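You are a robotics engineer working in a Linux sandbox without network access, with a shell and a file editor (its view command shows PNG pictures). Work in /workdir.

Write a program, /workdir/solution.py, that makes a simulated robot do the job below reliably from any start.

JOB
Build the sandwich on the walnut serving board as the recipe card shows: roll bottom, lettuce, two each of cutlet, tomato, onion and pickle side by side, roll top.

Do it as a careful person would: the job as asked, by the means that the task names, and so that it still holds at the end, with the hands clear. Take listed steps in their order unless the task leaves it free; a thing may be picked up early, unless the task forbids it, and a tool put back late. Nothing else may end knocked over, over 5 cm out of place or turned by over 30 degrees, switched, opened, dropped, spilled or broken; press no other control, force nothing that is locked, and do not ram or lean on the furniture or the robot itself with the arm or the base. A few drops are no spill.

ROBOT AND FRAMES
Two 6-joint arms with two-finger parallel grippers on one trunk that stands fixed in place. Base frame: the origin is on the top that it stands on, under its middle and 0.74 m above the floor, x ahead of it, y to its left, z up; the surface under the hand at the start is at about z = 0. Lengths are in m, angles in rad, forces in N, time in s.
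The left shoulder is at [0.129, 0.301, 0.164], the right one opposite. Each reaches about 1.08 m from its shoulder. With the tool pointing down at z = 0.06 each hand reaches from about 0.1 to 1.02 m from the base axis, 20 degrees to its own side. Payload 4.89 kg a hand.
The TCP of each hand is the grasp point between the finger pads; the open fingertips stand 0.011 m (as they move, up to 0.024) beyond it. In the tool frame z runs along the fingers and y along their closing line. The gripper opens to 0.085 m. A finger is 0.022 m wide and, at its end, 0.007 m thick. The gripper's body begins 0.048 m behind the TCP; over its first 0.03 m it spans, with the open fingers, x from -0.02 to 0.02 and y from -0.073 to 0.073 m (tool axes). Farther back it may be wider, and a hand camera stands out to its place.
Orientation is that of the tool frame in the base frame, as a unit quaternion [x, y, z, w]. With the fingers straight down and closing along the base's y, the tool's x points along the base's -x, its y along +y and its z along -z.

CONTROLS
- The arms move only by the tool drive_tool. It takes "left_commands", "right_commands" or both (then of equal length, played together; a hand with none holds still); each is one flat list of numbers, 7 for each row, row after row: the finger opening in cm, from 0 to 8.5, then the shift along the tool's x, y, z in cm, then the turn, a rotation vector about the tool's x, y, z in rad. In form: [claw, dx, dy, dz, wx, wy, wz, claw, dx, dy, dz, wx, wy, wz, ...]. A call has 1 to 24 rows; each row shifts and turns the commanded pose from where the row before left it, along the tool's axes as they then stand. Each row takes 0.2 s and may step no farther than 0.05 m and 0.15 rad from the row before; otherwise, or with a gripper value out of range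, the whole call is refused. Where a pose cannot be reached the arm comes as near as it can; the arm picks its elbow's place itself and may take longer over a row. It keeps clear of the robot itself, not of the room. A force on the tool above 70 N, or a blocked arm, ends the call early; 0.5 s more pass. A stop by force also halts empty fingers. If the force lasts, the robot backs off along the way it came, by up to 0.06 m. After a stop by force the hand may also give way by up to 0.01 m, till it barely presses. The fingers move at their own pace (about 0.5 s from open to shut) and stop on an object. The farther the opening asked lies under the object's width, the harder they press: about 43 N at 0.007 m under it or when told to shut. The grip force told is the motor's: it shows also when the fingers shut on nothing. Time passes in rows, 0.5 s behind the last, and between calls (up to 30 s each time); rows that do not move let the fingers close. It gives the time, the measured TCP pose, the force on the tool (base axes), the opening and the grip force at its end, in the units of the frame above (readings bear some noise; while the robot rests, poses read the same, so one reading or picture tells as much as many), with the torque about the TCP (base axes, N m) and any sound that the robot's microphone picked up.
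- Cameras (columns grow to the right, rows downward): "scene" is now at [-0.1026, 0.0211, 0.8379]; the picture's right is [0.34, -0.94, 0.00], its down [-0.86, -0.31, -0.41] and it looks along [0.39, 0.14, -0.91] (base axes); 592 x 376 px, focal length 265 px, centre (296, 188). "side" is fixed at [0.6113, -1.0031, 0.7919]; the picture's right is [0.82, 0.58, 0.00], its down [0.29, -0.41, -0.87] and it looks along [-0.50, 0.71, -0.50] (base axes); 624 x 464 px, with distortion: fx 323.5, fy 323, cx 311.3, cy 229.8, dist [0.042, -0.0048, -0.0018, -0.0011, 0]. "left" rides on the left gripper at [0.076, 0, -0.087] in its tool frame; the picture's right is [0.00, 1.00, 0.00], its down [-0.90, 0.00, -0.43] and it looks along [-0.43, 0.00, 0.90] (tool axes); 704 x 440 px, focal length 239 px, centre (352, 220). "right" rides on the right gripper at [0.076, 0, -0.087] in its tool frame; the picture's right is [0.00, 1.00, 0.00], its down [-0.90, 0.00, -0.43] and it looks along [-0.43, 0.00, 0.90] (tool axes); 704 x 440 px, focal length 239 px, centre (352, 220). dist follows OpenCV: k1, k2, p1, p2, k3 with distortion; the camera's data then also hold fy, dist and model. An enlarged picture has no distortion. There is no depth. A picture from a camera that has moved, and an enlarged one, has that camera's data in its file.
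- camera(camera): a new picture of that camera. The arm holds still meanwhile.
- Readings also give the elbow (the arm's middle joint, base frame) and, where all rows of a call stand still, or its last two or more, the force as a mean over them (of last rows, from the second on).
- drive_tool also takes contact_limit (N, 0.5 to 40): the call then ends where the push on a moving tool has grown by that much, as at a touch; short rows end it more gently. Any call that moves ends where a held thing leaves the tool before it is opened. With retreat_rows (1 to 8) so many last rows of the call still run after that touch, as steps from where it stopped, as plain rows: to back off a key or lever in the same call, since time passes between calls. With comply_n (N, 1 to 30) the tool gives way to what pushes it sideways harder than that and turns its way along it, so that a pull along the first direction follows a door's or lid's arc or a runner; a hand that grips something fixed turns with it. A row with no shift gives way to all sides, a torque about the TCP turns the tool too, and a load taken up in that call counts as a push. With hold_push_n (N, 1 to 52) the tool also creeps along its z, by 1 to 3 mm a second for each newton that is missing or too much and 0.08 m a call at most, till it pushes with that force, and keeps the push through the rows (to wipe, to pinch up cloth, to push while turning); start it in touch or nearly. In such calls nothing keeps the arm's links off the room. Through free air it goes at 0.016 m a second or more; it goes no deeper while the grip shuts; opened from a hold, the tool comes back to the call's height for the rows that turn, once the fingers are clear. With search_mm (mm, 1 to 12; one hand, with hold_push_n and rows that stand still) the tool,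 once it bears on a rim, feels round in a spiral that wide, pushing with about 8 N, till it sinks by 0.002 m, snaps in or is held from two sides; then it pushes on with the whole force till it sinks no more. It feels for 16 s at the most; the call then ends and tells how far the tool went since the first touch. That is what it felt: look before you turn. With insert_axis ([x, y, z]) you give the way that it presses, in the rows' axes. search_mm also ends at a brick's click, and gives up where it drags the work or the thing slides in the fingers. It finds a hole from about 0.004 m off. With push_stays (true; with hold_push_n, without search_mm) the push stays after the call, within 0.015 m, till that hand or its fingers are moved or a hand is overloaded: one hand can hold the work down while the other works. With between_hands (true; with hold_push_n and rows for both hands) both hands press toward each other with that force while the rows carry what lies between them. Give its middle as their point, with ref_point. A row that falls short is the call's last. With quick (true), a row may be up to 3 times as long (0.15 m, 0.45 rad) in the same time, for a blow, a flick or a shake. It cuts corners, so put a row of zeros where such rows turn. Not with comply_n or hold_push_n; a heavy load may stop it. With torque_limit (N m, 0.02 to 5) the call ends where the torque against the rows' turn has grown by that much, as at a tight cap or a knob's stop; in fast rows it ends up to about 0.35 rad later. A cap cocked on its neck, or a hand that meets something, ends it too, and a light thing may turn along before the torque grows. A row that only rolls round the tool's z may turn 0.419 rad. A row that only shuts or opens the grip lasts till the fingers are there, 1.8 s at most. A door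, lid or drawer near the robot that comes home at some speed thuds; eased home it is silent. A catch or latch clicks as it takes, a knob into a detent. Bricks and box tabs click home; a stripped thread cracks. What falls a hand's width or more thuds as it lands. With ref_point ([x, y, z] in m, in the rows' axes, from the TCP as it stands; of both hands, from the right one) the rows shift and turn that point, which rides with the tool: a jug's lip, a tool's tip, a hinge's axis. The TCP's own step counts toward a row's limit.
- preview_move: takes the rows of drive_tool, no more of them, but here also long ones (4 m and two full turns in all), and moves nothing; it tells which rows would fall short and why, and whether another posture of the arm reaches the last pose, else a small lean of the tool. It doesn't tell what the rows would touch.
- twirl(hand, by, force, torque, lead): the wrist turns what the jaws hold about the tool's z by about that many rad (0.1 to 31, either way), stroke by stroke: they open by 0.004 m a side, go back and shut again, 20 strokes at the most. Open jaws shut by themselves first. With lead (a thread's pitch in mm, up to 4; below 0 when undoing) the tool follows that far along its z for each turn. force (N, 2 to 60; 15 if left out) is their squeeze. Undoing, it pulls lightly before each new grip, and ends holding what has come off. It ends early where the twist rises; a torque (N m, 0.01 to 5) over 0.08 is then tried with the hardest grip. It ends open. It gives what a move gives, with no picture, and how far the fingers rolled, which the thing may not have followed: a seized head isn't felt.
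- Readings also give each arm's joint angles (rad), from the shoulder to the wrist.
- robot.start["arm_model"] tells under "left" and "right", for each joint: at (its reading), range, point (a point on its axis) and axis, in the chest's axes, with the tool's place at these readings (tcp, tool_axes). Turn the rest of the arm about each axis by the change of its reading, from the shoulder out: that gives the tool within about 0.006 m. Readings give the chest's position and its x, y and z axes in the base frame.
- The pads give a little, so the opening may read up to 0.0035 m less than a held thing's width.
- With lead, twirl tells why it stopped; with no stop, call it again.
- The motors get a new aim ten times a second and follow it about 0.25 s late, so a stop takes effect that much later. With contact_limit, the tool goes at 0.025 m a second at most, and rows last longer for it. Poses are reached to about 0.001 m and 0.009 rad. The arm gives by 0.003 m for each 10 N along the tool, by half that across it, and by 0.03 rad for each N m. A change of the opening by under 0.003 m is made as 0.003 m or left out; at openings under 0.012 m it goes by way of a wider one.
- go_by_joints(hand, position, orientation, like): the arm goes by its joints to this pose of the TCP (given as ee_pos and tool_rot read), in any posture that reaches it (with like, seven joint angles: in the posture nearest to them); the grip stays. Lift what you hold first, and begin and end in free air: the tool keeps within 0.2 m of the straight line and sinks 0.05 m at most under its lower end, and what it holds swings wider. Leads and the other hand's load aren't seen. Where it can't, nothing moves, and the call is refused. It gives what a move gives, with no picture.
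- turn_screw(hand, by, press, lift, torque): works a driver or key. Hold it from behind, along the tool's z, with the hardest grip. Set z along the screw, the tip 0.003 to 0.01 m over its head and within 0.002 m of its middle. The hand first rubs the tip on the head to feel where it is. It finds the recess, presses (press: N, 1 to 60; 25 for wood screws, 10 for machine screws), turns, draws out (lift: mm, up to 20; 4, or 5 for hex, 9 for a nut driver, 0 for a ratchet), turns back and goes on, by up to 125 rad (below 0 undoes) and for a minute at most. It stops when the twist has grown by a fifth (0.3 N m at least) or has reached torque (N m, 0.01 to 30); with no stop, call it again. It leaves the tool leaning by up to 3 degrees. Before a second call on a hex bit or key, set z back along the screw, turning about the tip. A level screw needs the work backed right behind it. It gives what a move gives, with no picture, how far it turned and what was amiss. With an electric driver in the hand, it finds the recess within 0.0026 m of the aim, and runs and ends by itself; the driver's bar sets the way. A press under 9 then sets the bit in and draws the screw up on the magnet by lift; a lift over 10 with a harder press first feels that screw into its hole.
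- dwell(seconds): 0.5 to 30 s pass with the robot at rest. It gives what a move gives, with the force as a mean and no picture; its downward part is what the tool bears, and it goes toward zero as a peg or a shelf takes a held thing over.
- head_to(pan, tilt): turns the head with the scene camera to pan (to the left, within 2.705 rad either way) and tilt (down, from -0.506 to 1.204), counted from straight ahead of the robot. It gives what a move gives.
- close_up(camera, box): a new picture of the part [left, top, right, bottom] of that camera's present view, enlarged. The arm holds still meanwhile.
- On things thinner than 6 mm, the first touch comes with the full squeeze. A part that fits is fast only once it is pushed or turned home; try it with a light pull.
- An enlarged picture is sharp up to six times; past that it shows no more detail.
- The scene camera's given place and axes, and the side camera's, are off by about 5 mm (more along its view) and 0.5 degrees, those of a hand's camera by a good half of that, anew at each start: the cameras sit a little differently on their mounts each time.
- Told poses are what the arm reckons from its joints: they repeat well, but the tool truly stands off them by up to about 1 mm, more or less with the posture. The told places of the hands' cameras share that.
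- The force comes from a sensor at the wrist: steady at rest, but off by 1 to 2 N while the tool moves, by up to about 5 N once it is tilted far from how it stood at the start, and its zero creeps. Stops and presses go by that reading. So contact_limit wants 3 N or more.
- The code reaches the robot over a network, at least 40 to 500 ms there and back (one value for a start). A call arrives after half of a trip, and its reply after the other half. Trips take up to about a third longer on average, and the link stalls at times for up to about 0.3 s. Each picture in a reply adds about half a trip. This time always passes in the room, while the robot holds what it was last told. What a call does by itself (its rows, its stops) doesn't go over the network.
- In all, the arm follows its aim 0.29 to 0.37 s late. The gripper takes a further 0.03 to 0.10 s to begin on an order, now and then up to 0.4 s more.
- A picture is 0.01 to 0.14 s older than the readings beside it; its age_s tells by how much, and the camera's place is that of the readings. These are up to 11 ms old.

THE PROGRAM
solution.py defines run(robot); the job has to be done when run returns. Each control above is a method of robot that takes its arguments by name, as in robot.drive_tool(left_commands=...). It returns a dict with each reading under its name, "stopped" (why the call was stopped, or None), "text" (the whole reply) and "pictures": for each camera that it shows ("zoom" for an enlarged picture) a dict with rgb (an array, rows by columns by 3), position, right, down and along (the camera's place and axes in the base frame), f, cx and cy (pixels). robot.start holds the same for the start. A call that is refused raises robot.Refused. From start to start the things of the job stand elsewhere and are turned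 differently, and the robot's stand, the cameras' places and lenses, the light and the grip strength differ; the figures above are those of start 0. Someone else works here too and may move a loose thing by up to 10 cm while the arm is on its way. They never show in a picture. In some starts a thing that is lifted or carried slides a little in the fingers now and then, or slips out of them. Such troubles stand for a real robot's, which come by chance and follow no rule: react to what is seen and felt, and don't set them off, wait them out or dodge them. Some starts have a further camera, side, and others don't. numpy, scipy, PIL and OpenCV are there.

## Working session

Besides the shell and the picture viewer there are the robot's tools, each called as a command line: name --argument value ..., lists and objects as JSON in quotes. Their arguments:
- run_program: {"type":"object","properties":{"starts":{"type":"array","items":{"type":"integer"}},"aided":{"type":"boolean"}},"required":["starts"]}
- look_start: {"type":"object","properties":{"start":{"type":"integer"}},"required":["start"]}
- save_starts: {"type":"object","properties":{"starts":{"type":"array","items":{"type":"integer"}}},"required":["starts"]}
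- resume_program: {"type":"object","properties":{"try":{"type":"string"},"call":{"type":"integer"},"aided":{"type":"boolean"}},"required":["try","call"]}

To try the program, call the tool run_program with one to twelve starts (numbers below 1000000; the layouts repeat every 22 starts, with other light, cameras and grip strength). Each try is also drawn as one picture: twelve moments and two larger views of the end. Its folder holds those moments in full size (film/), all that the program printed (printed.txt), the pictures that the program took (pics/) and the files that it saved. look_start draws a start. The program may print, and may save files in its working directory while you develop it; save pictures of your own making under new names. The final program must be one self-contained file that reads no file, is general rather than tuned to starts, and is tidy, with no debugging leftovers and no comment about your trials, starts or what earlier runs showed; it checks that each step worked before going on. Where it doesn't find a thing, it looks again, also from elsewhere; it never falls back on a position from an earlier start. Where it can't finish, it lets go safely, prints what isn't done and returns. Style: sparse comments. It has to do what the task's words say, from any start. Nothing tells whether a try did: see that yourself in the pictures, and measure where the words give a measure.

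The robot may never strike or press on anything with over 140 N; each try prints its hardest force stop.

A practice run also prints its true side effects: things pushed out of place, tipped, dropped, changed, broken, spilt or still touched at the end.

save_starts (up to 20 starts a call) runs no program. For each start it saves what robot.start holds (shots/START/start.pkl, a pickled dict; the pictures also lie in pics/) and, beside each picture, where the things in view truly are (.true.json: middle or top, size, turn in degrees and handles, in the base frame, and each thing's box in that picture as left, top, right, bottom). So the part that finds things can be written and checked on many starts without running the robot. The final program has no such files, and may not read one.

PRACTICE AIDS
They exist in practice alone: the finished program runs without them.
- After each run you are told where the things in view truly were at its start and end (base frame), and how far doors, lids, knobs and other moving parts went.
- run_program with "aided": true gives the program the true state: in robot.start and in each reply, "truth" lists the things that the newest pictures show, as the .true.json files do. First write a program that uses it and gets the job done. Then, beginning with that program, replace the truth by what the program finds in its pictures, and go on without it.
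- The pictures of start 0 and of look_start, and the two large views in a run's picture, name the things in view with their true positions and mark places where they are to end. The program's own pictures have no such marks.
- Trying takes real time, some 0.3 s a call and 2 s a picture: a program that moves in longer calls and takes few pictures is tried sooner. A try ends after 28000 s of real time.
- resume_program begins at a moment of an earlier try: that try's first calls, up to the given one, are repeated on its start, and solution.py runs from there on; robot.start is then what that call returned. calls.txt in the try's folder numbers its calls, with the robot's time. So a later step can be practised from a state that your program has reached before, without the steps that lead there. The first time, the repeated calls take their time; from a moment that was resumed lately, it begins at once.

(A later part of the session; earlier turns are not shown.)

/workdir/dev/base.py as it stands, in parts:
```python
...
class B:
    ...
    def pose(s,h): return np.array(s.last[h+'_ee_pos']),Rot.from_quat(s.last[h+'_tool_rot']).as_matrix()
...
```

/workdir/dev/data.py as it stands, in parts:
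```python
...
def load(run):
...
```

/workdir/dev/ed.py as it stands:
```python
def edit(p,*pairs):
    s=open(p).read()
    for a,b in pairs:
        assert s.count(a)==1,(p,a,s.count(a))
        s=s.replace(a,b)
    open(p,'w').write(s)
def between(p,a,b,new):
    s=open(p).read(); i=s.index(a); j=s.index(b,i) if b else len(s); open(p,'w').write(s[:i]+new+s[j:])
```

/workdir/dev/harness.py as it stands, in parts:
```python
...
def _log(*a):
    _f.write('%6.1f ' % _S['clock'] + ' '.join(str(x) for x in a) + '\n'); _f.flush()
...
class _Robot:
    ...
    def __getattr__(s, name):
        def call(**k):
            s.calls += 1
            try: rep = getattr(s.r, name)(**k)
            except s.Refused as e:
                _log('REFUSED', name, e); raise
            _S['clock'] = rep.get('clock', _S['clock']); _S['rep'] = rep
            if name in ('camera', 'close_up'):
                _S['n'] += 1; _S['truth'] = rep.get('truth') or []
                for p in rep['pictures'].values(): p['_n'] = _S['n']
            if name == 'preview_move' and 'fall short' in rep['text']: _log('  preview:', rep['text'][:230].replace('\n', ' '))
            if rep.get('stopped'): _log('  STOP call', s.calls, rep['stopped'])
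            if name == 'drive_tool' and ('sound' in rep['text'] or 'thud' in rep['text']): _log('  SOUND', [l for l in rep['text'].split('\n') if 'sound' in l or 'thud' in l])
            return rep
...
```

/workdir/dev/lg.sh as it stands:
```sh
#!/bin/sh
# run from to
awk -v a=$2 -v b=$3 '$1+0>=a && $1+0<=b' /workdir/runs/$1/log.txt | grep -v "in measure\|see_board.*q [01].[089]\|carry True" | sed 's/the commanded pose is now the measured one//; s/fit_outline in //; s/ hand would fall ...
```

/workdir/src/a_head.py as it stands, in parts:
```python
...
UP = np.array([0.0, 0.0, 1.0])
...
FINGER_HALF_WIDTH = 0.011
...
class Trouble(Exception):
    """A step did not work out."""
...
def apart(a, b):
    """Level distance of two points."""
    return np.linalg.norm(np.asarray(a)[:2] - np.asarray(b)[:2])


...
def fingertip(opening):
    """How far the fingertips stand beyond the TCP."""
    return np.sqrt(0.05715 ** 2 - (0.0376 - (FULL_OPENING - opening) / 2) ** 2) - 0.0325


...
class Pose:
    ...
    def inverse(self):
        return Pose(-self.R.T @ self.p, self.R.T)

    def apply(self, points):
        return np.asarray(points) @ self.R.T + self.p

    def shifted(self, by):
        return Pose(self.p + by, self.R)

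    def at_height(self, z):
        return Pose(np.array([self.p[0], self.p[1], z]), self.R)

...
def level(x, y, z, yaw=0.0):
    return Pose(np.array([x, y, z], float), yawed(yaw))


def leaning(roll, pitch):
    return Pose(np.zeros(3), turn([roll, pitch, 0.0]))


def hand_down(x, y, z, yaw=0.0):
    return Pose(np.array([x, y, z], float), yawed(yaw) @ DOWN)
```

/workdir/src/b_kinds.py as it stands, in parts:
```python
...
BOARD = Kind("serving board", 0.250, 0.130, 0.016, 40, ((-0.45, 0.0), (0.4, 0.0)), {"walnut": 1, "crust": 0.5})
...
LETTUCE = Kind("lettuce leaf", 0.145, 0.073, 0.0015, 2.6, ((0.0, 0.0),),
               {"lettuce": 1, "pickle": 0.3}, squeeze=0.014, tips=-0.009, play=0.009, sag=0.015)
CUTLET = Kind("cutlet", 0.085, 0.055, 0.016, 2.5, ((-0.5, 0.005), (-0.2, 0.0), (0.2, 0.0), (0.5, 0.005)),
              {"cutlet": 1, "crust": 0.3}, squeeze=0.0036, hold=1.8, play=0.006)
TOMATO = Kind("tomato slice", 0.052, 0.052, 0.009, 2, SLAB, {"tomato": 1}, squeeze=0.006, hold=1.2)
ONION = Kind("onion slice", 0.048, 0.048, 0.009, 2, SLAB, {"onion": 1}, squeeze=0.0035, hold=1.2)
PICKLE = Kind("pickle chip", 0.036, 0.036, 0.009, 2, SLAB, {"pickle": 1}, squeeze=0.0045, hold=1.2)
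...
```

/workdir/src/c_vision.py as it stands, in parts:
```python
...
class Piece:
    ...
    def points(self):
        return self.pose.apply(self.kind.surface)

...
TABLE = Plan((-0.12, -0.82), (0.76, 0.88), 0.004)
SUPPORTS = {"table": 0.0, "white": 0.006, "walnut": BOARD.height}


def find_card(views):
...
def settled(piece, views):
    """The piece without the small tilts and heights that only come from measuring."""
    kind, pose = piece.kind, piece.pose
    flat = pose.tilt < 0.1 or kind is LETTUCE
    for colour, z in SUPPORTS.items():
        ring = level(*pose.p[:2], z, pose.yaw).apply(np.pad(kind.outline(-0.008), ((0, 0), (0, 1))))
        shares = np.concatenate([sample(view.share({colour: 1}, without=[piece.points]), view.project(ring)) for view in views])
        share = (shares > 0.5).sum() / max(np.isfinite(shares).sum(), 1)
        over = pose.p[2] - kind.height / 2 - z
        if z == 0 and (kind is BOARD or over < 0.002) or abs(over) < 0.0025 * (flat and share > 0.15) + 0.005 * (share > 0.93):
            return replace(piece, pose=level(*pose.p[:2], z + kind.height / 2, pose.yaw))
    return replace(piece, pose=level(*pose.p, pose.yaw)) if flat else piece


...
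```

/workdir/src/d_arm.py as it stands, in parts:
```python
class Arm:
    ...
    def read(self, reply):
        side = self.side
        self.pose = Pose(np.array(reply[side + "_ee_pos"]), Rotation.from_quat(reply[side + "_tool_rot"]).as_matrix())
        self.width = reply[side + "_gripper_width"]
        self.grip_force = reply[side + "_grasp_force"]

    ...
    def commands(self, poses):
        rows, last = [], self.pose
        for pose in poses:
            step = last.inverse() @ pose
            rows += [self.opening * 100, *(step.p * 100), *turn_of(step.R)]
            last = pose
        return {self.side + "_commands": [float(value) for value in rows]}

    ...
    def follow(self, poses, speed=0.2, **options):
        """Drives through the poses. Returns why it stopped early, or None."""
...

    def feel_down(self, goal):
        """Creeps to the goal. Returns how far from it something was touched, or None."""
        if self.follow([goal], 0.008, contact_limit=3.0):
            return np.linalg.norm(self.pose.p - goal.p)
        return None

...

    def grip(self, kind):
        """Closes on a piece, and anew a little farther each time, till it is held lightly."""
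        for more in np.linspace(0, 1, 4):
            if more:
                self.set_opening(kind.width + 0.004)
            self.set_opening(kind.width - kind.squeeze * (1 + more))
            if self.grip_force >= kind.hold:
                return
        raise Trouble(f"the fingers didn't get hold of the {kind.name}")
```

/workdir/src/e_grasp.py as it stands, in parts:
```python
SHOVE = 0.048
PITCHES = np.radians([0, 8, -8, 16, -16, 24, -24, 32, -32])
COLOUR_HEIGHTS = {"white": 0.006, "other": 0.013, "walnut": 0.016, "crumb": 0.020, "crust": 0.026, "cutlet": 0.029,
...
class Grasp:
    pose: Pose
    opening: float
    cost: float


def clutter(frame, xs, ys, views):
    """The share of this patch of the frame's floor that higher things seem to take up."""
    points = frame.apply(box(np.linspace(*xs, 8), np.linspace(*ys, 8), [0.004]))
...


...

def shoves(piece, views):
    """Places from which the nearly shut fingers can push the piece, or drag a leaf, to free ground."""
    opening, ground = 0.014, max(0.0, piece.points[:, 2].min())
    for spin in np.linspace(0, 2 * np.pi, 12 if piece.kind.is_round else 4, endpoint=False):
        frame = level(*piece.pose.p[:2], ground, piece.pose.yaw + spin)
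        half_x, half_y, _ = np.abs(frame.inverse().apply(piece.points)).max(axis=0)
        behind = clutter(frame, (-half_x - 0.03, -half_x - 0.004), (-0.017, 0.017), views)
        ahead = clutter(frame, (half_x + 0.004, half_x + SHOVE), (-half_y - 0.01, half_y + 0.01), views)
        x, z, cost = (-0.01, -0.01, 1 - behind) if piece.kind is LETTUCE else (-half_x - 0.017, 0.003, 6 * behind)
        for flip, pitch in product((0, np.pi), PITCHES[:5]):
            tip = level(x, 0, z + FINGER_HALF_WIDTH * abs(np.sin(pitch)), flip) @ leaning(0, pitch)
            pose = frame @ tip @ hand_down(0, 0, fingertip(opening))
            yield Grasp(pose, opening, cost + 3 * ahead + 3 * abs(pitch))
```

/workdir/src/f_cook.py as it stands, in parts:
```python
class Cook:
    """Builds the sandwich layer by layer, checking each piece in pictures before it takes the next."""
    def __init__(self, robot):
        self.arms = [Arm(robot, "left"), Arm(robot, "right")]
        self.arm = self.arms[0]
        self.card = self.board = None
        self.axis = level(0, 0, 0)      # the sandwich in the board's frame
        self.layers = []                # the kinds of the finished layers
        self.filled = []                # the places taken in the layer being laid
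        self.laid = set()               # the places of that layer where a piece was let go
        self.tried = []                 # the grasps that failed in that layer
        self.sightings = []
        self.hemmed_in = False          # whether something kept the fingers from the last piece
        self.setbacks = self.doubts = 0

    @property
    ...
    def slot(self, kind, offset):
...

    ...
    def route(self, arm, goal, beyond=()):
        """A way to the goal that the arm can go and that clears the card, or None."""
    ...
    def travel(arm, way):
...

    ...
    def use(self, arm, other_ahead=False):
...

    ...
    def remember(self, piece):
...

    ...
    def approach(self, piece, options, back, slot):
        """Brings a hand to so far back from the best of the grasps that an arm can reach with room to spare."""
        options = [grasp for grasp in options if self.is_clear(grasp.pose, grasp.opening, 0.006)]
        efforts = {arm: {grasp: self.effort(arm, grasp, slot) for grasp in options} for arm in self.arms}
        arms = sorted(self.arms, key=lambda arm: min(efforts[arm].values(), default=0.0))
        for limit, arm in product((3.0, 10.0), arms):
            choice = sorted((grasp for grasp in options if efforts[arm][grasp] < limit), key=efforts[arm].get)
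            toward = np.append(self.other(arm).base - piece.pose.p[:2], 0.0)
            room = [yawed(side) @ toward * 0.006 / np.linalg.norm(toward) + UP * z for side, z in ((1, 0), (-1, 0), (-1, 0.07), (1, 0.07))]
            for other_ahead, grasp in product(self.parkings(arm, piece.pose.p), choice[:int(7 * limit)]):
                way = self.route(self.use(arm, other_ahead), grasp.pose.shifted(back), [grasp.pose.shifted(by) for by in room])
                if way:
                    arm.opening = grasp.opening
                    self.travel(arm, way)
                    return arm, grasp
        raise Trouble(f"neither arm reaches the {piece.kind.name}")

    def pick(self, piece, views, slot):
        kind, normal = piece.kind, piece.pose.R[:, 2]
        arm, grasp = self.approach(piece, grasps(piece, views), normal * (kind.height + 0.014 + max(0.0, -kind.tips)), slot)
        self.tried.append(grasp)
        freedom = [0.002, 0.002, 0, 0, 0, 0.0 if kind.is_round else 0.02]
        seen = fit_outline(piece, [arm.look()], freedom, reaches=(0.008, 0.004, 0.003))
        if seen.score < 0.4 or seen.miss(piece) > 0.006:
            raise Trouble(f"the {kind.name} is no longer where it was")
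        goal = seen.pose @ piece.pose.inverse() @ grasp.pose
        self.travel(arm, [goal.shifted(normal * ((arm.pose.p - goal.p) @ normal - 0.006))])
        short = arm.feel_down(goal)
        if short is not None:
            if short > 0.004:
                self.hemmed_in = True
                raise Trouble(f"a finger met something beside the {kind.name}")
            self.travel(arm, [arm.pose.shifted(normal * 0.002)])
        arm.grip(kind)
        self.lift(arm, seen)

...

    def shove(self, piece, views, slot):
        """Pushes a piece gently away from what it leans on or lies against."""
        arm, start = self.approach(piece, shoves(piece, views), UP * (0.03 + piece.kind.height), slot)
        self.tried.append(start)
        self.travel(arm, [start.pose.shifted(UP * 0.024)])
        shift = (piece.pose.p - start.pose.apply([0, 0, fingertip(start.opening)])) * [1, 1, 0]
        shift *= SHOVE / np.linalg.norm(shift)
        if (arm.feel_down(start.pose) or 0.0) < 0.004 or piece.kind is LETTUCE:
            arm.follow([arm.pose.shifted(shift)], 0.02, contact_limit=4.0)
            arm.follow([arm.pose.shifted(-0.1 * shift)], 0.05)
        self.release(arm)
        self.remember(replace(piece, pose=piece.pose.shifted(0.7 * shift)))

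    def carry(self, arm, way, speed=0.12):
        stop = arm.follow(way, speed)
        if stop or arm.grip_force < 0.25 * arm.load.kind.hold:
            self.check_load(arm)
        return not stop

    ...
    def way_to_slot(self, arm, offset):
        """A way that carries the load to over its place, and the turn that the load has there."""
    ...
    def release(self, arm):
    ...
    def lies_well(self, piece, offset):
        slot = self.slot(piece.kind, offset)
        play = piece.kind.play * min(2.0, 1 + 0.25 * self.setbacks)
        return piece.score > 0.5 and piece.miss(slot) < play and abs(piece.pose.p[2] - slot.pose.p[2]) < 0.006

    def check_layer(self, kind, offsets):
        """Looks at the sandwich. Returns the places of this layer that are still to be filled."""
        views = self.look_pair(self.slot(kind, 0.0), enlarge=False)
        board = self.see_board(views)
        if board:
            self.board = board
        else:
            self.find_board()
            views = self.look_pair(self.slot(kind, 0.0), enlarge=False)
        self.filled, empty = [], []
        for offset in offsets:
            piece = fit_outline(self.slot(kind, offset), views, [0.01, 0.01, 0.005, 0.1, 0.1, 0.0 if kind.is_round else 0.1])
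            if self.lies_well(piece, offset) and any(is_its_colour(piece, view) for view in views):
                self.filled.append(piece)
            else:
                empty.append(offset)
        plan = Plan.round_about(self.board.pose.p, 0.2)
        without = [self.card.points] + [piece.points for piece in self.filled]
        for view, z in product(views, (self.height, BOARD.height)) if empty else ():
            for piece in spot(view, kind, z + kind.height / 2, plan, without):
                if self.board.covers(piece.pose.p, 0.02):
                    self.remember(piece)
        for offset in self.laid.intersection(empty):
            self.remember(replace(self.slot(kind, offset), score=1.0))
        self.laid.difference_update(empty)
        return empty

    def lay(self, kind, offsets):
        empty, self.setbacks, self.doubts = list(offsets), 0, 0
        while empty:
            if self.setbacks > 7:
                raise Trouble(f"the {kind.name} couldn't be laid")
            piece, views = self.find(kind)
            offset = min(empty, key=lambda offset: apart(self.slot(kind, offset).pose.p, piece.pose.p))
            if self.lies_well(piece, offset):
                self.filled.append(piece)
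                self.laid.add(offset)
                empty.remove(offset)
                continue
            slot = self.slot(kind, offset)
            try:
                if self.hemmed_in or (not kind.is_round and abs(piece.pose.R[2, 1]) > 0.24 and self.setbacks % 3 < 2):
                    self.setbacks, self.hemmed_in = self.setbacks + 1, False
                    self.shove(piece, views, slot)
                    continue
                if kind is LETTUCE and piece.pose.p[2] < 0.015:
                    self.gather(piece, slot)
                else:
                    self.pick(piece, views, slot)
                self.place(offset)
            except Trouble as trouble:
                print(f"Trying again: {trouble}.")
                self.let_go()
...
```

```bash
cd /workdir && cat dev/slips.py; for r in runs/0{10,12,13,17,19,20}_*; do grep -B12 -A9 "slipped from" $r/log.txt | grep "approach\|place call\|slipped\|STOP\|measure in" | cut -c1-150 | sed "s|^|$(basename $r) |"; done | grep -A1 -B2 "slipped" | grep -v "^--" | cut -c1-150 | head -90
```

```text
import sys,glob,re,pickle,numpy as np
rows=[]
for d in sorted(sum([glob.glob('runs/'+a+'_*') for a in sys.argv[1:]],[])):
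    try: L=open(d+'/log.txt').read().split('\n')
    except: continue
    ev=[e for e in pickle.load(open(d+'/log.pkl','rb'))['events'] if e['who'] in('pick','seize')]
    k=-1; cur=None; n=0
    for l in L:
        if 'fit_outline in pick' in l or 'fit_outline in seize' in l:
            k+=1; e=ev[k]; R=e['piece'][2]; n+=1
            cur=dict(run=d[5:],n=n,kind=e['piece'][0],side=np.degrees(np.arcsin(abs(R[2,1]))),along=np.degrees(np.arcsin(abs(R[2,0]))),z=e['piece'][1][2],f=[],out='ok',stop='',tool=tool,t=l.split()[0]); rows.append(cur); phase='lift'
        elif 'approach' in l: tool=re.search(r'tool tilt (\d+)',l).group(1)
        elif cur and 'set_opening' in l and phase=='lift' and cur['out']=='ok': cur['f'].append(l.split('->')[1].split('fz')[0].replace('force','').strip())
        elif cur and ' place call' in l: phase='carry'
        elif cur and 'left the tool' in l: cur['stop']+=phase+' '+re.search(r'row \d+',l).group(0)+'; '
        elif cur and 'Trying again' in l and cur['out']=='ok': cur['out']=l.split('again: ')[1][:40]
        elif ' find call' in l: cur=None
for r in rows:
    if 'slipped' in r['out'] or 'hold' in r['out'] or r['stop'] or (r['kind'] in('cutlet','roll top','roll bottom') and r['side']>4):
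        print('%-13s #%2d t%6s %-12s side %4.1f along %4.1f z %.3f tool %2s %s | %s %s'%(r['run'],r['n'],r['t'],r['kind'],r['side'],r['along'],r['z'],r['tool'],r['f'],r['stop'],'' if r['out']=='ok' else 'SLIP' if 'slip' in r['out'] else r['out']))
import collections
for k in set(r['kind'] for r in rows):
    f=np.array([float(r['f'][-1].split()[-1]) for r in rows if r['kind']==k and r['f']]); print(k,len(f),np.percentile(f,[0,10,50,90,100]).round(1))
010_start13  219.1 place call 148 
010_start13  221.1   STOP call 150 stopped in row 6 (right hand): the held thing left the tool; the commanded pose is now the measured one
010_start13  221.1 PRINT Trying again: the tomato slice slipped from the fingers.
010_start13  374.5    approach right open 0.064 cost 0.53 tool tilt 8 twist -0.03 at [ 0.1404 -0.211   0.0248]
010_start13  382.1 place call 352 
010_start13  385.6   STOP call 354 stopped in row 14 (right hand): the held thing left the tool; the commanded pose is now the measured one
010_start13  385.6 PRINT Trying again: the onion slice slipped from the fingers.
010_start17  163.3    measure in find [32, 34] cutlet [424. 316.  21.] yaw 60 tilt 0.0 q 0.98 | err [ 3.8 -0.8 -0.3] dyaw -3.2 true tilt 0
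010_start17  167.9    approach left open 0.071 cost 0.01 tool tilt 0 twist 0.96 at [0.4238 0.3162 0.0353]
010_start17  176.6   STOP call 132 stopped in row 4 (left hand): the held thing left the tool; the commanded pose is now the measured one
010_start17  176.6 PRINT Trying again: the cutlet slipped from the fingers.
010_start17  197.2    measure in find [41, 43] cutlet [422. 318.  21.] yaw 59 tilt 0.0 q 0.99 | err [2.1 1.  0.1] dyaw -3.6 true tilt 0
010_start17  209.7 place call 157 
010_start17  211.8   STOP call 159 stopped in row 6 (left hand): the held thing left the tool; the commanded pose is now the measured one
010_start17  211.8 PRINT Trying again: the cutlet slipped from the fingers.
010_start17  304.3    measure in find [66, 68] tomato slice [ 281. -187.   11.] yaw 0 tilt 0.0 q 1.00 | err [1.8 0.3 0.1] true tilt 0
010_start17  315.8 place call 238 
010_start17  318.5   STOP call 240 stopped in row 10 (right hand): the held thing left the tool; the commanded pose is now the measured one
010_start17  318.5 PRINT Trying again: the tomato slice slipped from the fingers.
010_start17  503.2    measure in find [112, 114] pickle chip [ 154. -111.    4.] yaw 0 tilt 0.0 q 1.00 | err [ 1.4 -2.3 -0.5] true tilt 0
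010_start17  514.0 place call 386 
010_start17  516.4   STOP call 388 stopped in row 8 (left hand): the held thing left the tool; the commanded pose is now the measured one
010_start17  516.4 PRINT Trying again: the pickle chip slipped from the fingers.
010_start20  153.7    measure in find [24, 26] cutlet [207. 143.  18.] yaw 166 tilt 26.6 q 1.00 | err [ 0.6 -2.1  0.5] dyaw -2.4 true tilt 27
010_start20  159.1    approach left open 0.071 cost 1.11 tool tilt 27 twist 0.68 at [0.2049 0.1346 0.0344]
010_start20  169.6   STOP call 90 stopped in row 3 (left hand): the held thing left the tool; the commanded pose is now the measured one
010_start20  169.6 PRINT Trying again: the cutlet slipped from the fingers.
010_start20  234.5    measure in find [41, 43] cutlet [208. 144.  17.] yaw 165 tilt 27.1 q 1.00 | err [ 2.  -0.8 -0.1] dyaw -1.3 true tilt 26
010_start20  238.9    approach left open 0.071 cost 1.03 tool tilt 27 twist 0.68 at [0.2055 0.1356 0.0345]
010_start20  250.2   STOP call 142 stopped in row 4 (left hand): the held thing left the tool; the commanded pose is now the measured one
010_start20  250.2 PRINT Trying again: the cutlet slipped from the fingers.
010_start20  274.9    measure in find [50, 52] cutlet [205. 143.  16.] yaw 161 tilt 25.7 q 1.00 | err [-0.5 -2.1 -1.2] dyaw -2.5 true tilt 26
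010_start20  280.8    approach left open 0.071 cost 1.65 tool tilt 26 twist 0.61 at [0.2033 0.1344 0.0342]
010_start20  290.9   STOP call 167 stopped in row 1 (left hand): the held thing left the tool; the commanded pose is now the measured one
010_start20  292.6 PRINT Trying again: the cutlet slipped from the fingers.
010_start20  317.5    measure in find [59, 61] cutlet [210. 147.  16.] yaw 161 tilt 25.3 q 1.00 | err [ 3.   0.5 -1.1] dyaw -1.2 true tilt 26
010_start20  322.1    approach left open 0.071 cost 1.00 tool tilt 25 twist 0.61 at [0.2069 0.1386 0.0339]
010_start20  330.6   STOP call 192 stopped in row 1 (left hand): the held thing left the tool; the commanded pose is now the measured one
010_start20  332.3 PRINT Trying again: the cutlet slipped from the fingers.
010_start20  438.8    measure in find [84, 86] tomato slice [ 246. -283.   12.] yaw 0 tilt 0.0 q 1.00 | err [1.2 0.1 0.7] true tilt 0
010_start20  462.6 place call 270 
010_start20  465.0   STOP call 272 stopped in row 7 (left hand): the held thing left the tool; the commanded pose is now the measured one
010_start20  465.0 PRINT Trying again: the tomato slice slipped from the fingers.
010_start20  585.5    measure in find [113, 115] onion slice [ 368. -467.    4.] yaw 0 tilt 0.0 q 1.00 | err [ 0.5 -2.2 -0.5] true tilt 0
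010_start20  598.5 place call 362 
010_start20  603.0   STOP call 364 stopped in row 17 (right hand): the held thing left the tool; the commanded pose is now the measured one
010_start20  603.0 PRINT Trying again: the onion slice slipped from the fingers.
010_start20  619.0    measure in find [121, 123] None
010_start3  248.1    approach right open 0.068 cost 0.37 tool tilt 0 twist -1.10 at [ 0.2536 -0.1349  0.0303]
010_start3  256.5   STOP call 170 stopped in row 4 (right hand): the held thing left the tool; the commanded pose is now the measured one
010_start3  256.5 PRINT Trying again: the tomato slice slipped from the fingers.
012_start1  268.4    measure in inspect [48, 50] tomato slice [ 278. -277.   10.] yaw 0 tilt 0.0 q 1.00 | err [ 0.1  0.3 -0.5] true tilt 0
012_start1  281.9 place call 170 
012_start1  286.5   STOP call 172 stopped in row 18 (right hand): the held thing left the tool; the commanded pose is now the measured one
012_start1  286.5 PRINT Trying again: the tomato slice slipped from the fingers.
012_start12  158.3    measure in inspect [26, 24] cutlet [462. 156.   8.] yaw 99 tilt 0.0 q 1.00 | err [-1.3  0.2  0. ] dyaw -3.4 true tilt 0
012_start12  164.7    approach right open 0.071 cost 0.72 tool tilt 0 twist 0.95 at [0.4617 0.1562 0.0232]
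012_start12  171.7   STOP call 86 stopped in row 18 (right hand): the force on the tool changed by as much as was asked; the commanded pose now lies o
012_start12  177.0 PRINT Trying again: the cutlet slipped from the fingers.
012_start12  355.8    measure in inspect [56, 58] tomato slice [  60. -246.    4.] yaw -0 tilt 0.0 q 1.00 | err [-0.6  0.4 -0.5] true tilt 0
012_start12  360.9    approach right open 0.068 cost 1.37 tool tilt 24 twist 0.51 at [ 0.0604 -0.244   0.0268]
012_start12  370.7   STOP call 195 stopped in row 4 (right hand): the held thing left the tool; the commanded pose is now the measured one
012_start12  370.7 PRINT Trying again: the tomato slice slipped from the fingers.
012_start15  290.4    measure in inspect [49, 47] tomato slice [ 248. -153.   10.] yaw 0 tilt 0.0 q 1.00 | err [ 0.3  0.  -0.5] true tilt 0
012_start15  305.2 place call 167 
012_start15  308.7   STOP call 169 stopped in row 11 (right hand): the held thing left the tool; the commanded pose is now the measured one
012_start15  308.7 PRINT Trying again: the tomato slice slipped from the fingers.
012_start2  227.5    measure in inspect [50, 48] tomato slice [125.  14.   4.] yaw 0 tilt 0.0 q 1.00 | err [-1.5  1.3 -0.5] true tilt 0
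012_start2  237.9   STOP call 163 stopped in row 1 (left hand): the held thing left the tool; the commanded pose is now the measured one
012_start2  239.0   STOP call 164 stopped in row 3 (left hand): the held thing left the tool; the commanded pose is now the measured one
012_start2  239.0 PRINT Trying again: the tomato slice slipped from the fingers.
012_start2  365.2    measure in inspect [86, 82] pickle chip [  63. -210.    4.] yaw 0 tilt 0.0 q 1.00 | err [-0.6  0.9 -0.5] true tilt 0
012_start2  376.7 place call 276 
012_start2  380.7   STOP call 278 stopped in row 16 (right hand): the held thing left the tool; the commanded pose is now the measured one
012_start2  380.7 PRINT Trying again: the pickle chip slipped from the fingers.
012_start20  157.1    measure in inspect [26, 24] cutlet [205. 145.  17.] yaw 166 tilt 27.7 q 1.00 | err [-0.6 -0.5 -0.5] dyaw -2.2 true tilt 27
012_start20  163.3    approach left open 0.071 cost 0.83 tool tilt 16 twist 0.59 at [0.2047 0.1407 0.0301]
012_start20  175.4   STOP call 91 stopped in row 4 (left hand): the held thing left the tool; the commanded pose is now the measured one
012_start20  175.4 PRINT Trying again: the cutlet slipped from the fingers.
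012_start20  191.8    measure in inspect [34, 32] cutlet [205. 142.  16.] yaw 165 tilt 24.4 q 1.00 | err [-0.2 -0.5 -0.3] dyaw -1.5 true tilt 24
012_start20  202.2    approach left open 0.071 cost 0.73 tool tilt 16 twist -2.56 at [0.2037 0.1376 0.03  ]
012_start20  214.2   STOP call 116 stopped in row 4 (left hand): the held thing left the tool; the commanded pose is now the measured one
012_start20  214.2 PRINT Trying again: the cutlet slipped from the fingers.
012_start9  497.6    measure in inspect [84, 86] pickle chip [ 241. -261.   10.] yaw 0 tilt 0.0 q 0.84 | err [-0.9 -1.1 -0.5] true tilt 0
012_start9  511.8 place call 296 
012_start9  514.7   STOP call 298 stopped in row 7 (right hand): the held thing left the tool; the commanded pose is now the measured one
012_start9  514.7 PRINT Trying again: the pickle chip slipped from the fingers.
013_start64   36.8    measure in inspect [6, 4] serving board [350.   1.   8.] yaw 90 tilt 0.0 q 1.00 | err [-0.1  0.7  0. ] dyaw -0.2 true tilt 0
013_start64   43.0    measure in inspect [10, 8] cutlet [206. 145.  17.] yaw 166 tilt 28.1 q 1.00 | err [ 0.2  0.  -0.2] dyaw -2.2 true tilt 27
013_start64   48.2    approach left open 0.071 cost 0.79 tool tilt 16 twist 0.59 at [0.2053 0.1413 0.03  ]
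```

```bash
cd /workdir && cp -r src old/src4 && grep -h "measure in inspect.*lettuce" runs/0{12,13,17,20}_*/log.txt | sed 's/.*err \[//; s/\].*//' | awk '{print $3}' | sort -n | tr '\n' ' '; echo
cat > /tmp/e.py <<'EOF'
exec(open('dev/ed.py').read())
edit('src/b_kinds.py', ("tips=-0.009", "tips=-0.011"))
edit('src/c_vision.py',
 ('SUPPORTS = {"table": 0.0, "white": 0.006, "walnut": BOARD.height}\n', 'SUPPORTS = {"table": 0.0, "white": 0.006, "walnut": BOARD.height}\nLEAF_ON_DISH = 0.019\n'),
 ("    return replace(piece, pose=level(*pose.p, pose.yaw)) if flat else piece\n",
  "    if kind is LETTUCE and abs(pose.p[2] - LEAF_ON_DISH) < 0.008:\n        pose = pose.at_height(LEAF_ON_DISH)\n    return replace(piece, pose=level(*pose.p, pose.yaw)) if flat else piece\n"))
edit('src/e_grasp.py', ("SHOVE = 0.048\n", "DRAG = 0.04\n"),
 ("    cost: float\n", "    cost: float\n    pull: tuple = (0.0, 0.0, 0.0)\n"))
between('src/e_grasp.py', 'def shoves(', None, '''def drags(piece, views):
    """Ways to set the nearly shut fingers on top of the piece and drag it downhill or to free ground."""
    opening, normal = 0.014, piece.pose.R[:, 2]
    top = piece.pose.p + normal * piece.kind.height / 2
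    for heading in np.linspace(0, 2 * np.pi, 12, endpoint=False):
        frame = level(*piece.pose.p[:2], max(0.0, piece.points[:, 2].min()), heading)
        half_x, half_y, _ = np.abs(frame.inverse().apply(piece.points)).max(axis=0)
        behind = clutter(frame, (-half_x - 0.025, -half_x - 0.004), (-half_y, half_y), views)
        ahead = clutter(frame, (half_x + 0.004, half_x + DRAG + 0.01), (-half_y - 0.015, half_y + 0.015), views)
        cost = 1.0 + 3 * ahead - behind - 2 * normal @ frame.R[:, 0]
        for spin, pitch in product(np.arange(4) * np.pi / 2, PITCHES[::2]):
            tip = level(*top, heading + spin).shifted(UP * FINGER_HALF_WIDTH * abs(np.sin(pitch))) @ leaning(0, pitch)
            yield Grasp(tip @ hand_down(0, 0, fingertip(opening)), opening, cost + 3 * abs(pitch), DRAG * frame.R[:, 0])

''')
edit('src/d_arm.py', ('    def grip(self, kind):', '''    def drag(self, shift):
        """Slides what the fingertips rest on, with a light push on it."""
        goal = self.pose.p + shift
        for _ in range(3):
            rest = (goal - self.pose.p) * [1, 1, 0]
            if np.linalg.norm(rest) > 0.008:
                steps = [self.pose.shifted(rest * share) for share in np.linspace(0, 1, 17)[1:]]
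                self.read(self.robot.drive_tool(**self.commands(steps), hold_push_n=4.0))

    def grip(self, kind):'''))
between('src/f_cook.py', '    def shove(', '    def carry(', '''    def free(self, piece, views, slot):
        """Drags a piece gently away from what it leans on or lies against."""
        self.hemmed_in = None
        arm, hold = self.approach(piece, drags(piece, views), UP * 0.025, slot)
        self.tried.append(hold)
        self.travel(arm, [hold.pose.shifted(UP * 0.01)])
        if arm.feel_down(hold.pose.shifted(UP * -0.006), 0.004) is not None:
            arm.drag(hold.pull)
        self.release(arm)
        self.remember(replace(piece, pose=piece.pose.shifted(0.8 * hold.pull)))

''')
edit('src/d_arm.py', ('def feel_down(self, goal):', 'def feel_down(self, goal, speed=0.008):'), ('self.follow([goal], 0.008, contact', 'self.follow([goal], speed, contact'))
edit('src/f_cook.py',
 ("        self.hemmed_in = False          # whether something kept the fingers from the last piece\n        self.setbacks = self.doubts = 0\n",
  "        self.hemmed_in = None           # a piece from which something kept the fingers\n        self.setbacks = self.misfits = self.doubts = 0\n"),
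 ("""                self.hemmed_in = True
                raise Trouble(f"a finger""", """                self.hemmed_in = piece
                raise Trouble(f"a finger"""),
 ("""            self.hemmed_in = True
            raise Trouble(f"the fingers found""", """            self.hemmed_in = leaf
            raise Trouble(f"the fingers found"""),
 ("""                way = self.route(self.use(arm, other_ahead), grasp.pose.shifted(back), [grasp.pose.shifted(by) for by in room])
""", """                beyond = [grasp.pose.shifted(by) for by in [grasp.pull] + room]
                way = self.route(self.use(arm, other_ahead), grasp.pose.shifted(back), beyond)
"""),
 ("1 + 0.25 * self.setbacks)", "1 + 0.25 * self.misfits)"),
 ("""            self.remember(replace(self.slot(kind, offset), score=1.0))
""", """            self.remember(replace(self.slot(kind, offset), score=1.0))
            self.misfits += 1
"""),
 ("        empty, self.setbacks, self.doubts = list(offsets), 0, 0\n", "        empty, self.setbacks, self.misfits, self.doubts = list(offsets), 0, 0, 0\n"),
 ("self.setbacks > 7", "self.setbacks > 11"),
 ("""                if self.hemmed_in or (not kind.is_round and abs(piece.pose.R[2, 1]) > 0.24 and self.setbacks % 3 < 2):
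                    self.setbacks, self.hemmed_in = self.setbacks + 1, False
                    self.shove(piece, views, slot)
""", """                if self.is_caught(piece):
                    self.setbacks += 1
                    self.free(piece, views, slot)
"""),
 ("    def check_layer(self", '''    def is_caught(self, piece):
        """Whether the piece leans too far sideways to be gripped unharmed, or leaves the fingers no room."""
        return (not piece.kind.is_round and abs(piece.pose.R[2, 1]) > 0.24
                or self.hemmed_in is not None and apart(self.hemmed_in.pose.p, piece.pose.p) < 0.015)

    def check_layer(self'''))
edit('dev/harness.py', ("'shove'", "'free'"),
 ("            if rep.get('stopped')", "            if 'hold_push_n' in k: _log('  push:', rep['text'][:200].replace('\\n', ' | '))\n            if rep.get('stopped')"))
EOF
python3 /tmp/e.py
cat > dev/drop.py <<'EOF'

# deliberate drops to exercise the recovery
import random
_rng = None
_DROP = dict(p=0.5, n=0)
_carry0 = Cook.bring
def _bring(s, arm, offset):
    global _rng
    if _rng is None: _rng = random.Random(repr(_R.start['left_ee_pos']) + repr(_R.start['pictures']['left']['f']) + repr(_R.start['pictures']['left']['position']))
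    k = arm.load.kind
    if k in (CUTLET, TOMATO, ONION, PICKLE) and s.setbacks < 3 and _rng.random() < _DROP['p']:
        way, spin = s.way_to_slot(arm, offset)
        rows = arm.rows(way, 0.12)
        n = min(len(rows), _rng.randint(3, 22))
        cmd = arm.commands(rows[:n])[arm.side + '_commands']
        for i in range(max(0, n - 3), n): cmd[7 * i] = (k.width + 0.006) * 100
        arm.read(arm.robot.drive_tool(**{arm.side + '_commands': cmd}))
        _log('DROP', k.name, 'row', n, 'of', len(rows), 'at', arm.pose.p.round(3), 'call', _R.calls)
        arm.load = None
        raise Trouble('TEST drop of the ' + k.name)
    return _carry0(s, arm, offset)
Cook.bring = _bring
EOF
dev/mk.sh dev/harness.py; rm -f log.txt
```

```text
-5.2 -2.8 -2. -1.8 -1.4 -1.4 -1.2 -1.2 -1.1 -0.9 -0.8 -0.8 -0.6 -0.6 -0.2 -0.2 -0.2 -0.2 -0.2 -0.2 -0.2 -0.2 -0.2 -0.2 -0.2 -0.2 -0.2 -0.2 -0.1 -0. 0. 0.2 0.3 0.3 0.3 0.4 0.5 0.6 0.6 0.6 0.7 0.8 0.8 1. 1. 1.1 1.1 1.3 1.4 1.5 1.5 1.7 2.1 2.1 2.2 2.3 2.5 3.1 3.8 3.8 3.8 4.3 4.6 8.4 10.6 
1381 solution.py
```

run_program --starts '[15,36,20]' --aided true

```text
start 15: the program ran to its end; ended at 611 s after 354 calls; force stops 0; side effects: hero onion1 broken; picture: runs/025_start15/film.png
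truly, at the start (base frame, m): roll bottom middle [0.415, 0.493, 0.01], turned 164.0 degrees; lettuce leaf middle [0.481, -0.178, 0.019], its own corners [[0.447, -0.121, 0.017], [0.458, -0.237, 0.018], [0.513, -0.232, 0.018], [0.504, -0.117, 0.017]], 100% lying open; fried cutlet middle [0.255, 0.232, 0.021], turned 82.0 degrees; fried cutlet middle [0.485, 0.178, 0.008], turned 179.0 degrees; tomato slice middle [0.248, -0.153, 0.011], turned -90.0 degrees; tomato slice middle [0.336, 0.113, 0.005], turned -77.0 degrees; red onion slice middle [0.148, 0.036, 0.005], turned 23.0 degrees; red onion slice middle [0.338, -0.175, 0.011], turned -173.0 degrees; pickle chip middle [0.121, -0.277, 0.005], turned 179.0 degrees; pickle chip middle [0.52, -0.347, 0.005], turned 147.0 degrees; roll top middle [0.26, 0.387, 0.013], turned 1.0 degrees; walnut serving board middle [0.356, -0.019, 0.008], turned 6.0 degrees; upturned relish dish middle [0.481, -0.178, 0.01], turned -85.0 degrees; recipe card middle [0.644, 0.092, 0.133], turned -85.0 degrees; small draining rack middle [0.285, 0.263, 0.007], turned -97.0 degrees; white prep mat middle [0.29, -0.225, 0.003], turned -90.0 degrees
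truly, at the end (base frame, m): roll bottom middle [0.358, -0.019, 0.026], turned -174.0 degrees; lettuce leaf middle [0.36, -0.018, 0.037], its own corners [[0.306, -0.057, 0.038], [0.421, -0.035, 0.037], [0.411, 0.019, 0.038], [0.296, -0.001, 0.037]], 100% lying open; fried cutlet middle [0.313, -0.024, 0.045], turned 97.0 degrees; fried cutlet middle [0.401, -0.015, 0.045], turned -80.0 degrees; tomato slice middle [0.4, -0.014, 0.058], turned -104.0 degrees; tomato slice middle [0.311, -0.024, 0.058], turned -47.0 degrees; red onion slice middle [0.31, -0.026, 0.067], turned -15.0 degrees; red onion slice middle [0.401, -0.013, 0.067], turned -165.0 degrees; pickle chip middle [0.403, -0.014, 0.076], turned 172.0 degrees; roll top middle [0.354, -0.02, 0.091]; walnut serving board middle [0.356, -0.019, 0.008], turned 6.0 degrees
170 Trying again: the cutlet slipped from the fingers.
610 The sandwich is built.

start 36: the program ran to its end; ended at 435 s after 314 calls; force stops 0; side effects: none; picture: runs/025_start36/film.png
truly, at the start (base frame, m): roll bottom middle [0.326, 0.43, 0.01], turned -8.0 degrees; lettuce leaf middle [0.465, -0.304, 0.019], its own corners [[0.447, -0.241, 0.017], [0.428, -0.355, 0.018], [0.481, -0.364, 0.018], [0.503, -0.251, 0.017]], 100% lying open; fried cutlet middle [0.21, 0.124, 0.017], turned 133.0 degrees; fried cutlet middle [0.409, 0.146, 0.021], turned -151.0 degrees; tomato slice middle [0.126, -0.169, 0.005], turned -94.0 degrees; tomato slice middle [0.24, -0.064, 0.005], turned -175.0 degrees; red onion slice middle [0.198, -0.326, 0.009], turned 169.0 degrees; red onion slice middle [0.434, -0.491, 0.005], turned 122.0 degrees; pickle chip middle [0.332, -0.339, 0.011], turned 154.0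 degrees; pickle chip middle [0.486, -0.165, 0.005], turned 103.0 degrees; roll top middle [0.354, 0.273, 0.013], turned 5.0 degrees; walnut serving board middle [0.35, -0.05, 0.008], turned -90.0 degrees; recipe card middle [0.633, -0.038, 0.133], turned -94.0 degrees; white prep mat middle [0.29, -0.325, 0.003], turned -90.0 degrees
truly, at the end (base frame, m): roll bottom middle [0.35, -0.053, 0.026], turned -91.0 degrees; lettuce leaf middle [0.348, -0.05, 0.037], its own corners [[0.318, 0.008, 0.038], [0.322, -0.108, 0.037], [0.377, -0.107, 0.038], [0.375, 0.009, 0.037]], 100% lying open; fried cutlet middle [0.348, -0.097, 0.045], turned 179.0 degrees; fried cutlet middle [0.348, -0.009, 0.045], turned -180.0 degrees; tomato slice middle [0.348, -0.009, 0.058], turned -26.0 degrees; tomato slice middle [0.348, -0.098, 0.058], turned -131.0 degrees; red onion slice middle [0.349, -0.008, 0.067], turned -146.0 degrees; red onion slice middle [0.349, -0.1, 0.067], turned -126.0 degrees; pickle chip middle [0.348, -0.008, 0.076], turned -115.0 degrees; pickle chip middle [0.348, -0.101, 0.076], turned 169.0 degrees; roll top middle [0.349, -0.054, 0.091]; walnut serving board middle [0.35, -0.05, 0.008], turned -90.0 degrees; fork cup middle [0.17, 1.025, 0.043], turned -90.0 degrees
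435 The sandwich is built.

start 20: the program ran to its end; ended at 467 s after 255 calls; force stops 0; side effects: none; picture: runs/025_start20/film.png
truly, at the start (base frame, m): roll bottom middle [0.479, 0.448, 0.01], turned 172.0 degrees; lettuce leaf middle [0.501, -0.287, 0.019], its own corners [[0.454, -0.242, 0.017], [0.495, -0.35, 0.018], [0.546, -0.331, 0.018], [0.507, -0.222, 0.017]], 100% lying open; fried cutlet middle [0.206, 0.145, 0.017], turned -102.0 degrees; fried cutlet middle [0.409, 0.182, 0.02], turned -80.0 degrees; tomato slice middle [0.245, -0.283, 0.011], turned 57.0 degrees; tomato slice middle [0.465, -0.005, 0.005], turned 175.0 degrees; red onion slice middle [0.198, -0.035, 0.005], turned -173.0 degrees; red onion slice middle [0.368, -0.465, 0.005], turned 64.0 degrees; pickle chip middle [0.089, -0.233, 0.005], turned -47.0 degrees; pickle chip middle [0.216, -0.386, 0.011], turned 135.0 degrees; roll top middle [0.302, 0.315, 0.013], turned -4.0 degrees; walnut serving board middle [0.35, 0.0, 0.008], turned -90.0 degrees; recipe card middle [0.627, 0.031, 0.133], turned -96.0 degrees; white prep mat middle [0.29, -0.275, 0.003], turned -90.0 degrees; small draining rack middle [0.301, 0.207, 0.007], turned -83.0 degrees
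truly, at the end (base frame, m): roll bottom middle [0.349, -0.003, 0.026], turned 90.0 degrees; lettuce leaf middle [0.346, -0.004, 0.037], its own corners [[0.314, 0.054, 0.038], [0.322, -0.062, 0.037], [0.377, -0.059, 0.038], [0.371, 0.057, 0.037]], 100% lying open; fried cutlet middle [0.346, 0.043, 0.045], turned -178.0 degrees; fried cutlet middle [0.382, 0.069, 0.04], turned -162.0 degrees; tomato slice middle [0.245, -0.283, 0.011], turned 57.0 degrees; tomato slice middle [0.465, -0.005, 0.005], turned 175.0 degrees; red onion slice middle [0.198, -0.035, 0.005], turned -173.0 degrees; red onion slice middle [0.368, -0.465, 0.005], turned 64.0 degrees; pickle chip middle [0.089, -0.233, 0.005], turned -47.0 degrees; pickle chip middle [0.216, -0.386, 0.011], turned 135.0 degrees; roll top middle [0.302, 0.315, 0.013], turned -4.0 degrees; walnut serving board middle [0.35, 0.0, 0.008], turned -90.0 degrees; fork cup middle [0.17, 1.075, 0.043], turned -90.0 degrees
254 Trying again: a finger met something beside the cutlet.
361 Trying again: the cutlet slipped from the fingers.
463 Stopped: no loose cutlet was found.
467 Not done: cutlet, tomato slice, onion slice, pickle chip, roll top.
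```

```bash
cd /workdir && grep -n "" runs/025_start15/log.txt | grep -v "fit_outline in measure\|see_board\|carry True\|preview" | awk '$2+0>160 && $2+0<250' | cut -c1-200 | sed 's/fit_outline in //'; echo ......; dev/lg.sh 025_start15 380 520 190 | grep -v "check_layer \["
```

```text
50: 160.1    approach left open 0.071 cost 0.01 tool tilt 0 twist 0.09 at [0.254  0.2332 0.0362]
51: 160.1    pick [27] cutlet [254. 233.  21.] yaw 171 tilt 0.0 q 1.00 | err [-1.3  0.7 -0. ] dyaw -1.1 true tilt 0
52: 167.1    feel_down touch None off [0.2 0.5 0.3]
53: 168.6    set_opening 0.0514 -> 0.0524 force 3.50 fz 0.4
54: 170.4   STOP call 86 stopped in row 4 (left hand): the held thing left the tool; the commanded pose is now the measured one
55: 170.4 PRINT Trying again: the cutlet slipped from the fingers.
56: 170.4 let_go call 87
57: 172.5    set_opening 0.0614 -> 0.0612 force 0.10 fz -0.3
58: 174.6 check_layer call 89 cutlet 
60: 180.7    check_layer [29, 30] cutlet [308. -24.  36.] yaw 6 tilt 7.0 q 0.21 | err [  53.1 -256.6   15.4] dyaw 14.0 true tilt 0
61: 180.7    check_layer [29, 30] cutlet [404. -11.  44.] yaw 10 tilt 1.0 q 0.08 | err [ -80.8 -189.4   35.8] dyaw -78.6 true tilt 0
62: 180.7    check_layer empty [-0.0445, 0.0445] misses []
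63: 180.7 find call 94 cutlet
66: 188.5    measure in inspect [34, 32] cutlet [253. 234.  22.] yaw 171 tilt 0.0 q 1.00 | err [-2.   0.6  0.5] dyaw -0.5 true tilt 0
67: 188.5 pick call 101   
68: 194.1    approach left open 0.071 cost 0.00 tool tilt 0 twist 0.10 at [0.253  0.2336 0.0367]
69: 194.1    pick [35] cutlet [253. 233.  22.] yaw 171 tilt 0.0 q 1.00 | err [-1.9 -0.1  0.5] dyaw -0.6 true tilt 0
70: 200.9    feel_down touch None off [0.3 0.  0.1]
71: 202.4    set_opening 0.0514 -> 0.0524 force 3.50 fz 1.2
73: 204.5 place call 108 
75: 209.0    check_load [36] cutlet [311. -23.  64.] yaw -173 tilt 0.9 q 1.00 | err [-1.7  0.8  0.3] dyaw -0.6 true tilt 0
78: 214.7    feel_down touch None off [-0.7  0.3 -0.5]
79: 216.2    set_opening 0.0710 -> 0.0712 force 0.10 fz 0.0
80: 218.2 check_layer call 115 cutlet 
82: 223.6    check_layer [37, 38] cutlet [311. -23.  45.] yaw 6 tilt 0.7 q 1.00 | err [-1.5  1.  -0.1] dyaw -1.2 true tilt 0
83: 223.6    check_layer [37, 38] cutlet [385.  -8.  49.] yaw -3 tilt 5.7 q 0.11 | err [72.  16.   4.1] dyaw -9.6 true tilt 0
84: 223.6    check_layer empty [0.0445] misses [1.0]
85: 223.6 find call 120 cutlet
88: 231.1    measure in inspect [42, 40] cutlet [484. 178.   8.] yaw 87 tilt 0.0 q 1.00 | err [-1.1  0.4  0. ] dyaw -2.3 true tilt 0
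89: 231.1 pick call 127   
90: 239.0    approach left open 0.071 cost 0.25 tool tilt 0 twist -1.39 at [0.4839 0.1784 0.0232]
91: 239.0    pick [43] cutlet [485. 178.   8.] yaw 87 tilt 0.0 q 1.00 | err [-0.1  0.2  0. ] dyaw -2.4 true tilt 0
92: 246.1    feel_down touch None off [ 1.3 -0.1 -0.2]
93: 248.0   STOP call 133 stopped in row 1 (left hand): the held thing left the tool; the commanded pose is now the measured one
94: 248.0    set_opening 0.0514 -> 0.0536 force 0.10 fz 0.0
95: 249.5    set_opening 0.0590 -> 0.0592 force 0.00 fz 0.1
......
 382.2    approach right open 0.064 cost 0.08 tool tilt 0 twist -0.04 at [0.1482 0.0364 0.0245]
 382.2    pick [69] onion slice [148.  36.   4.] yaw -0 tilt 0.0 q 1.00 | err [ 0.2  0.4 -0.5] true tilt 0
 388.0    feel_down touch None off [-0.1 -1.1  1.1]
 389.5    set_opening 0.0445 -> 0.0456 force 3.80 fz 1.6
 391.4 place call 224 
 395.2    check_load [70] onion slice [312. -25.  86.] yaw -38 tilt 2.4 q 1.00 | err [ 1.2  0.5 -0.9] true tilt 0
 400.9    feel_down touch None off [-0.1  0.3 -0.4]
 402.3    set_opening 0.0640 -> 0.0640 force 0.10 fz 0.9
 404.4 check_layer call 231 onion slice 
 410.0    check_layer empty [0.0445] misses [0.4]
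 410.0 find call 236 onion slice
 416.8    measure in inspect [76, 74] onion slice [ 338. -175.   10.] yaw 0 tilt 0.0 q 1.00 | err [ 0.4 -0.2 -0.5] true tilt 0
 416.8 pick call 243   
 421.9    approach right open 0.064 cost 0.55 tool tilt 0 twist -0.09 at [ 0.3384 -0.1752  0.0305]
 421.9    pick [77] onion slice [ 338. -175.   10.] yaw 0 tilt 0.0 q 1.00 | err [ 0.5 -0.5 -0.5] true tilt 0
 427.9    feel_down touch None off [-0.6  0.6  0.1]
 429.8   STOP call 249 stopped in row 1 (right hand): the held thing left the tool; 
 429.8    set_opening 0.0445 -> 0.0448 force 0.00 fz 0.9
 431.3    set_opening 0.0520 -> 0.0516 force 0.00 fz 1.1
 432.7    set_opening 0.0433 -> 0.0436 force 0.10 fz 1.2
 434.2    set_opening 0.0520 -> 0.0516 force 0.10 fz 1.1
 435.9    set_opening 0.0422 -> 0.0420 force 4.10 fz 1.2
 437.7 place call 254 
 441.6    check_load [78] onion slice [400. -14.  85.] yaw 7 tilt 5.5 q 1.00 | err [ 0.3 -0.2  0. ] true tilt 0
 447.4    feel_down touch None off [ 0.3 -0.1 -0.2]
 448.9    set_opening 0.0640 -> 0.0643 force 0.10 fz 0.8
 451.0 check_layer call 261 onion slice 
 456.6    check_layer empty [] misses [0.7, 0.6]
 456.6 find call 266 pickle chip
 464.1    spot_near 82 pickle chip [ 120. -264.   11.] None
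 468.1    look_past_glare view 86 tilt 0.46
 468.1    measure in inspect [86, 84] pickle chip [ 121. -276.    4.] yaw -0 tilt 0.0 q 1.00 | err [ 0.5  0.7 -0.5] true tilt 0
 468.1 pick call 277   
 473.5    approach right open 0.052 cost 1.31 tool tilt 24 twist 0.48 at [ 0.1227 -0.2743  0.0285]
 473.5    pick [87] pickle chip [ 121. -276.    4.] yaw -0 tilt 0.0 q 1.00 | err [-0.4  0.5 -0.5] true tilt 0
 479.5    feel_down touch None off [ 0.5 -0.1 -0. ]
 480.9    set_opening 0.0315 -> 0.0316 force 1.40 fz 1.3
 482.8 place call 284 
 487.7    check_load [88] pickle chip [312. -26.  94.] yaw -38 tilt 0.9 q 1.00 | err [ 0.7  0.4 -0.1] true tilt 0
 493.4    feel_down touch None off [-0.6 -0.   0.8]
 494.9    set_opening 0.0520 -> 0.0528 force 0.10 fz 0.0
 496.9 check_layer call 291 pickle chip 
 502.7    check_layer empty [0.0445] misses [0.4]
 502.7 find call 296 pickle chip
 510.4    measure in inspect [92, 94] pickle chip [ 520. -347.    4.] yaw 1 tilt 0.0 q 1.00 | err [ 0.2  0.  -0.5] true tilt 0
 510.4 pick call 303   
 515.5    approach right open 0.052 cost 0.08 tool tilt 0 twist -0.11 at [ 0.5202 -0.347   0.0261]
 515.5    pick [95] pickle chip [ 519. -347.    4.] yaw 1 tilt 0.0 q 0.97 | err [-1.2 -0.5 -0.5] true tilt 0
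```

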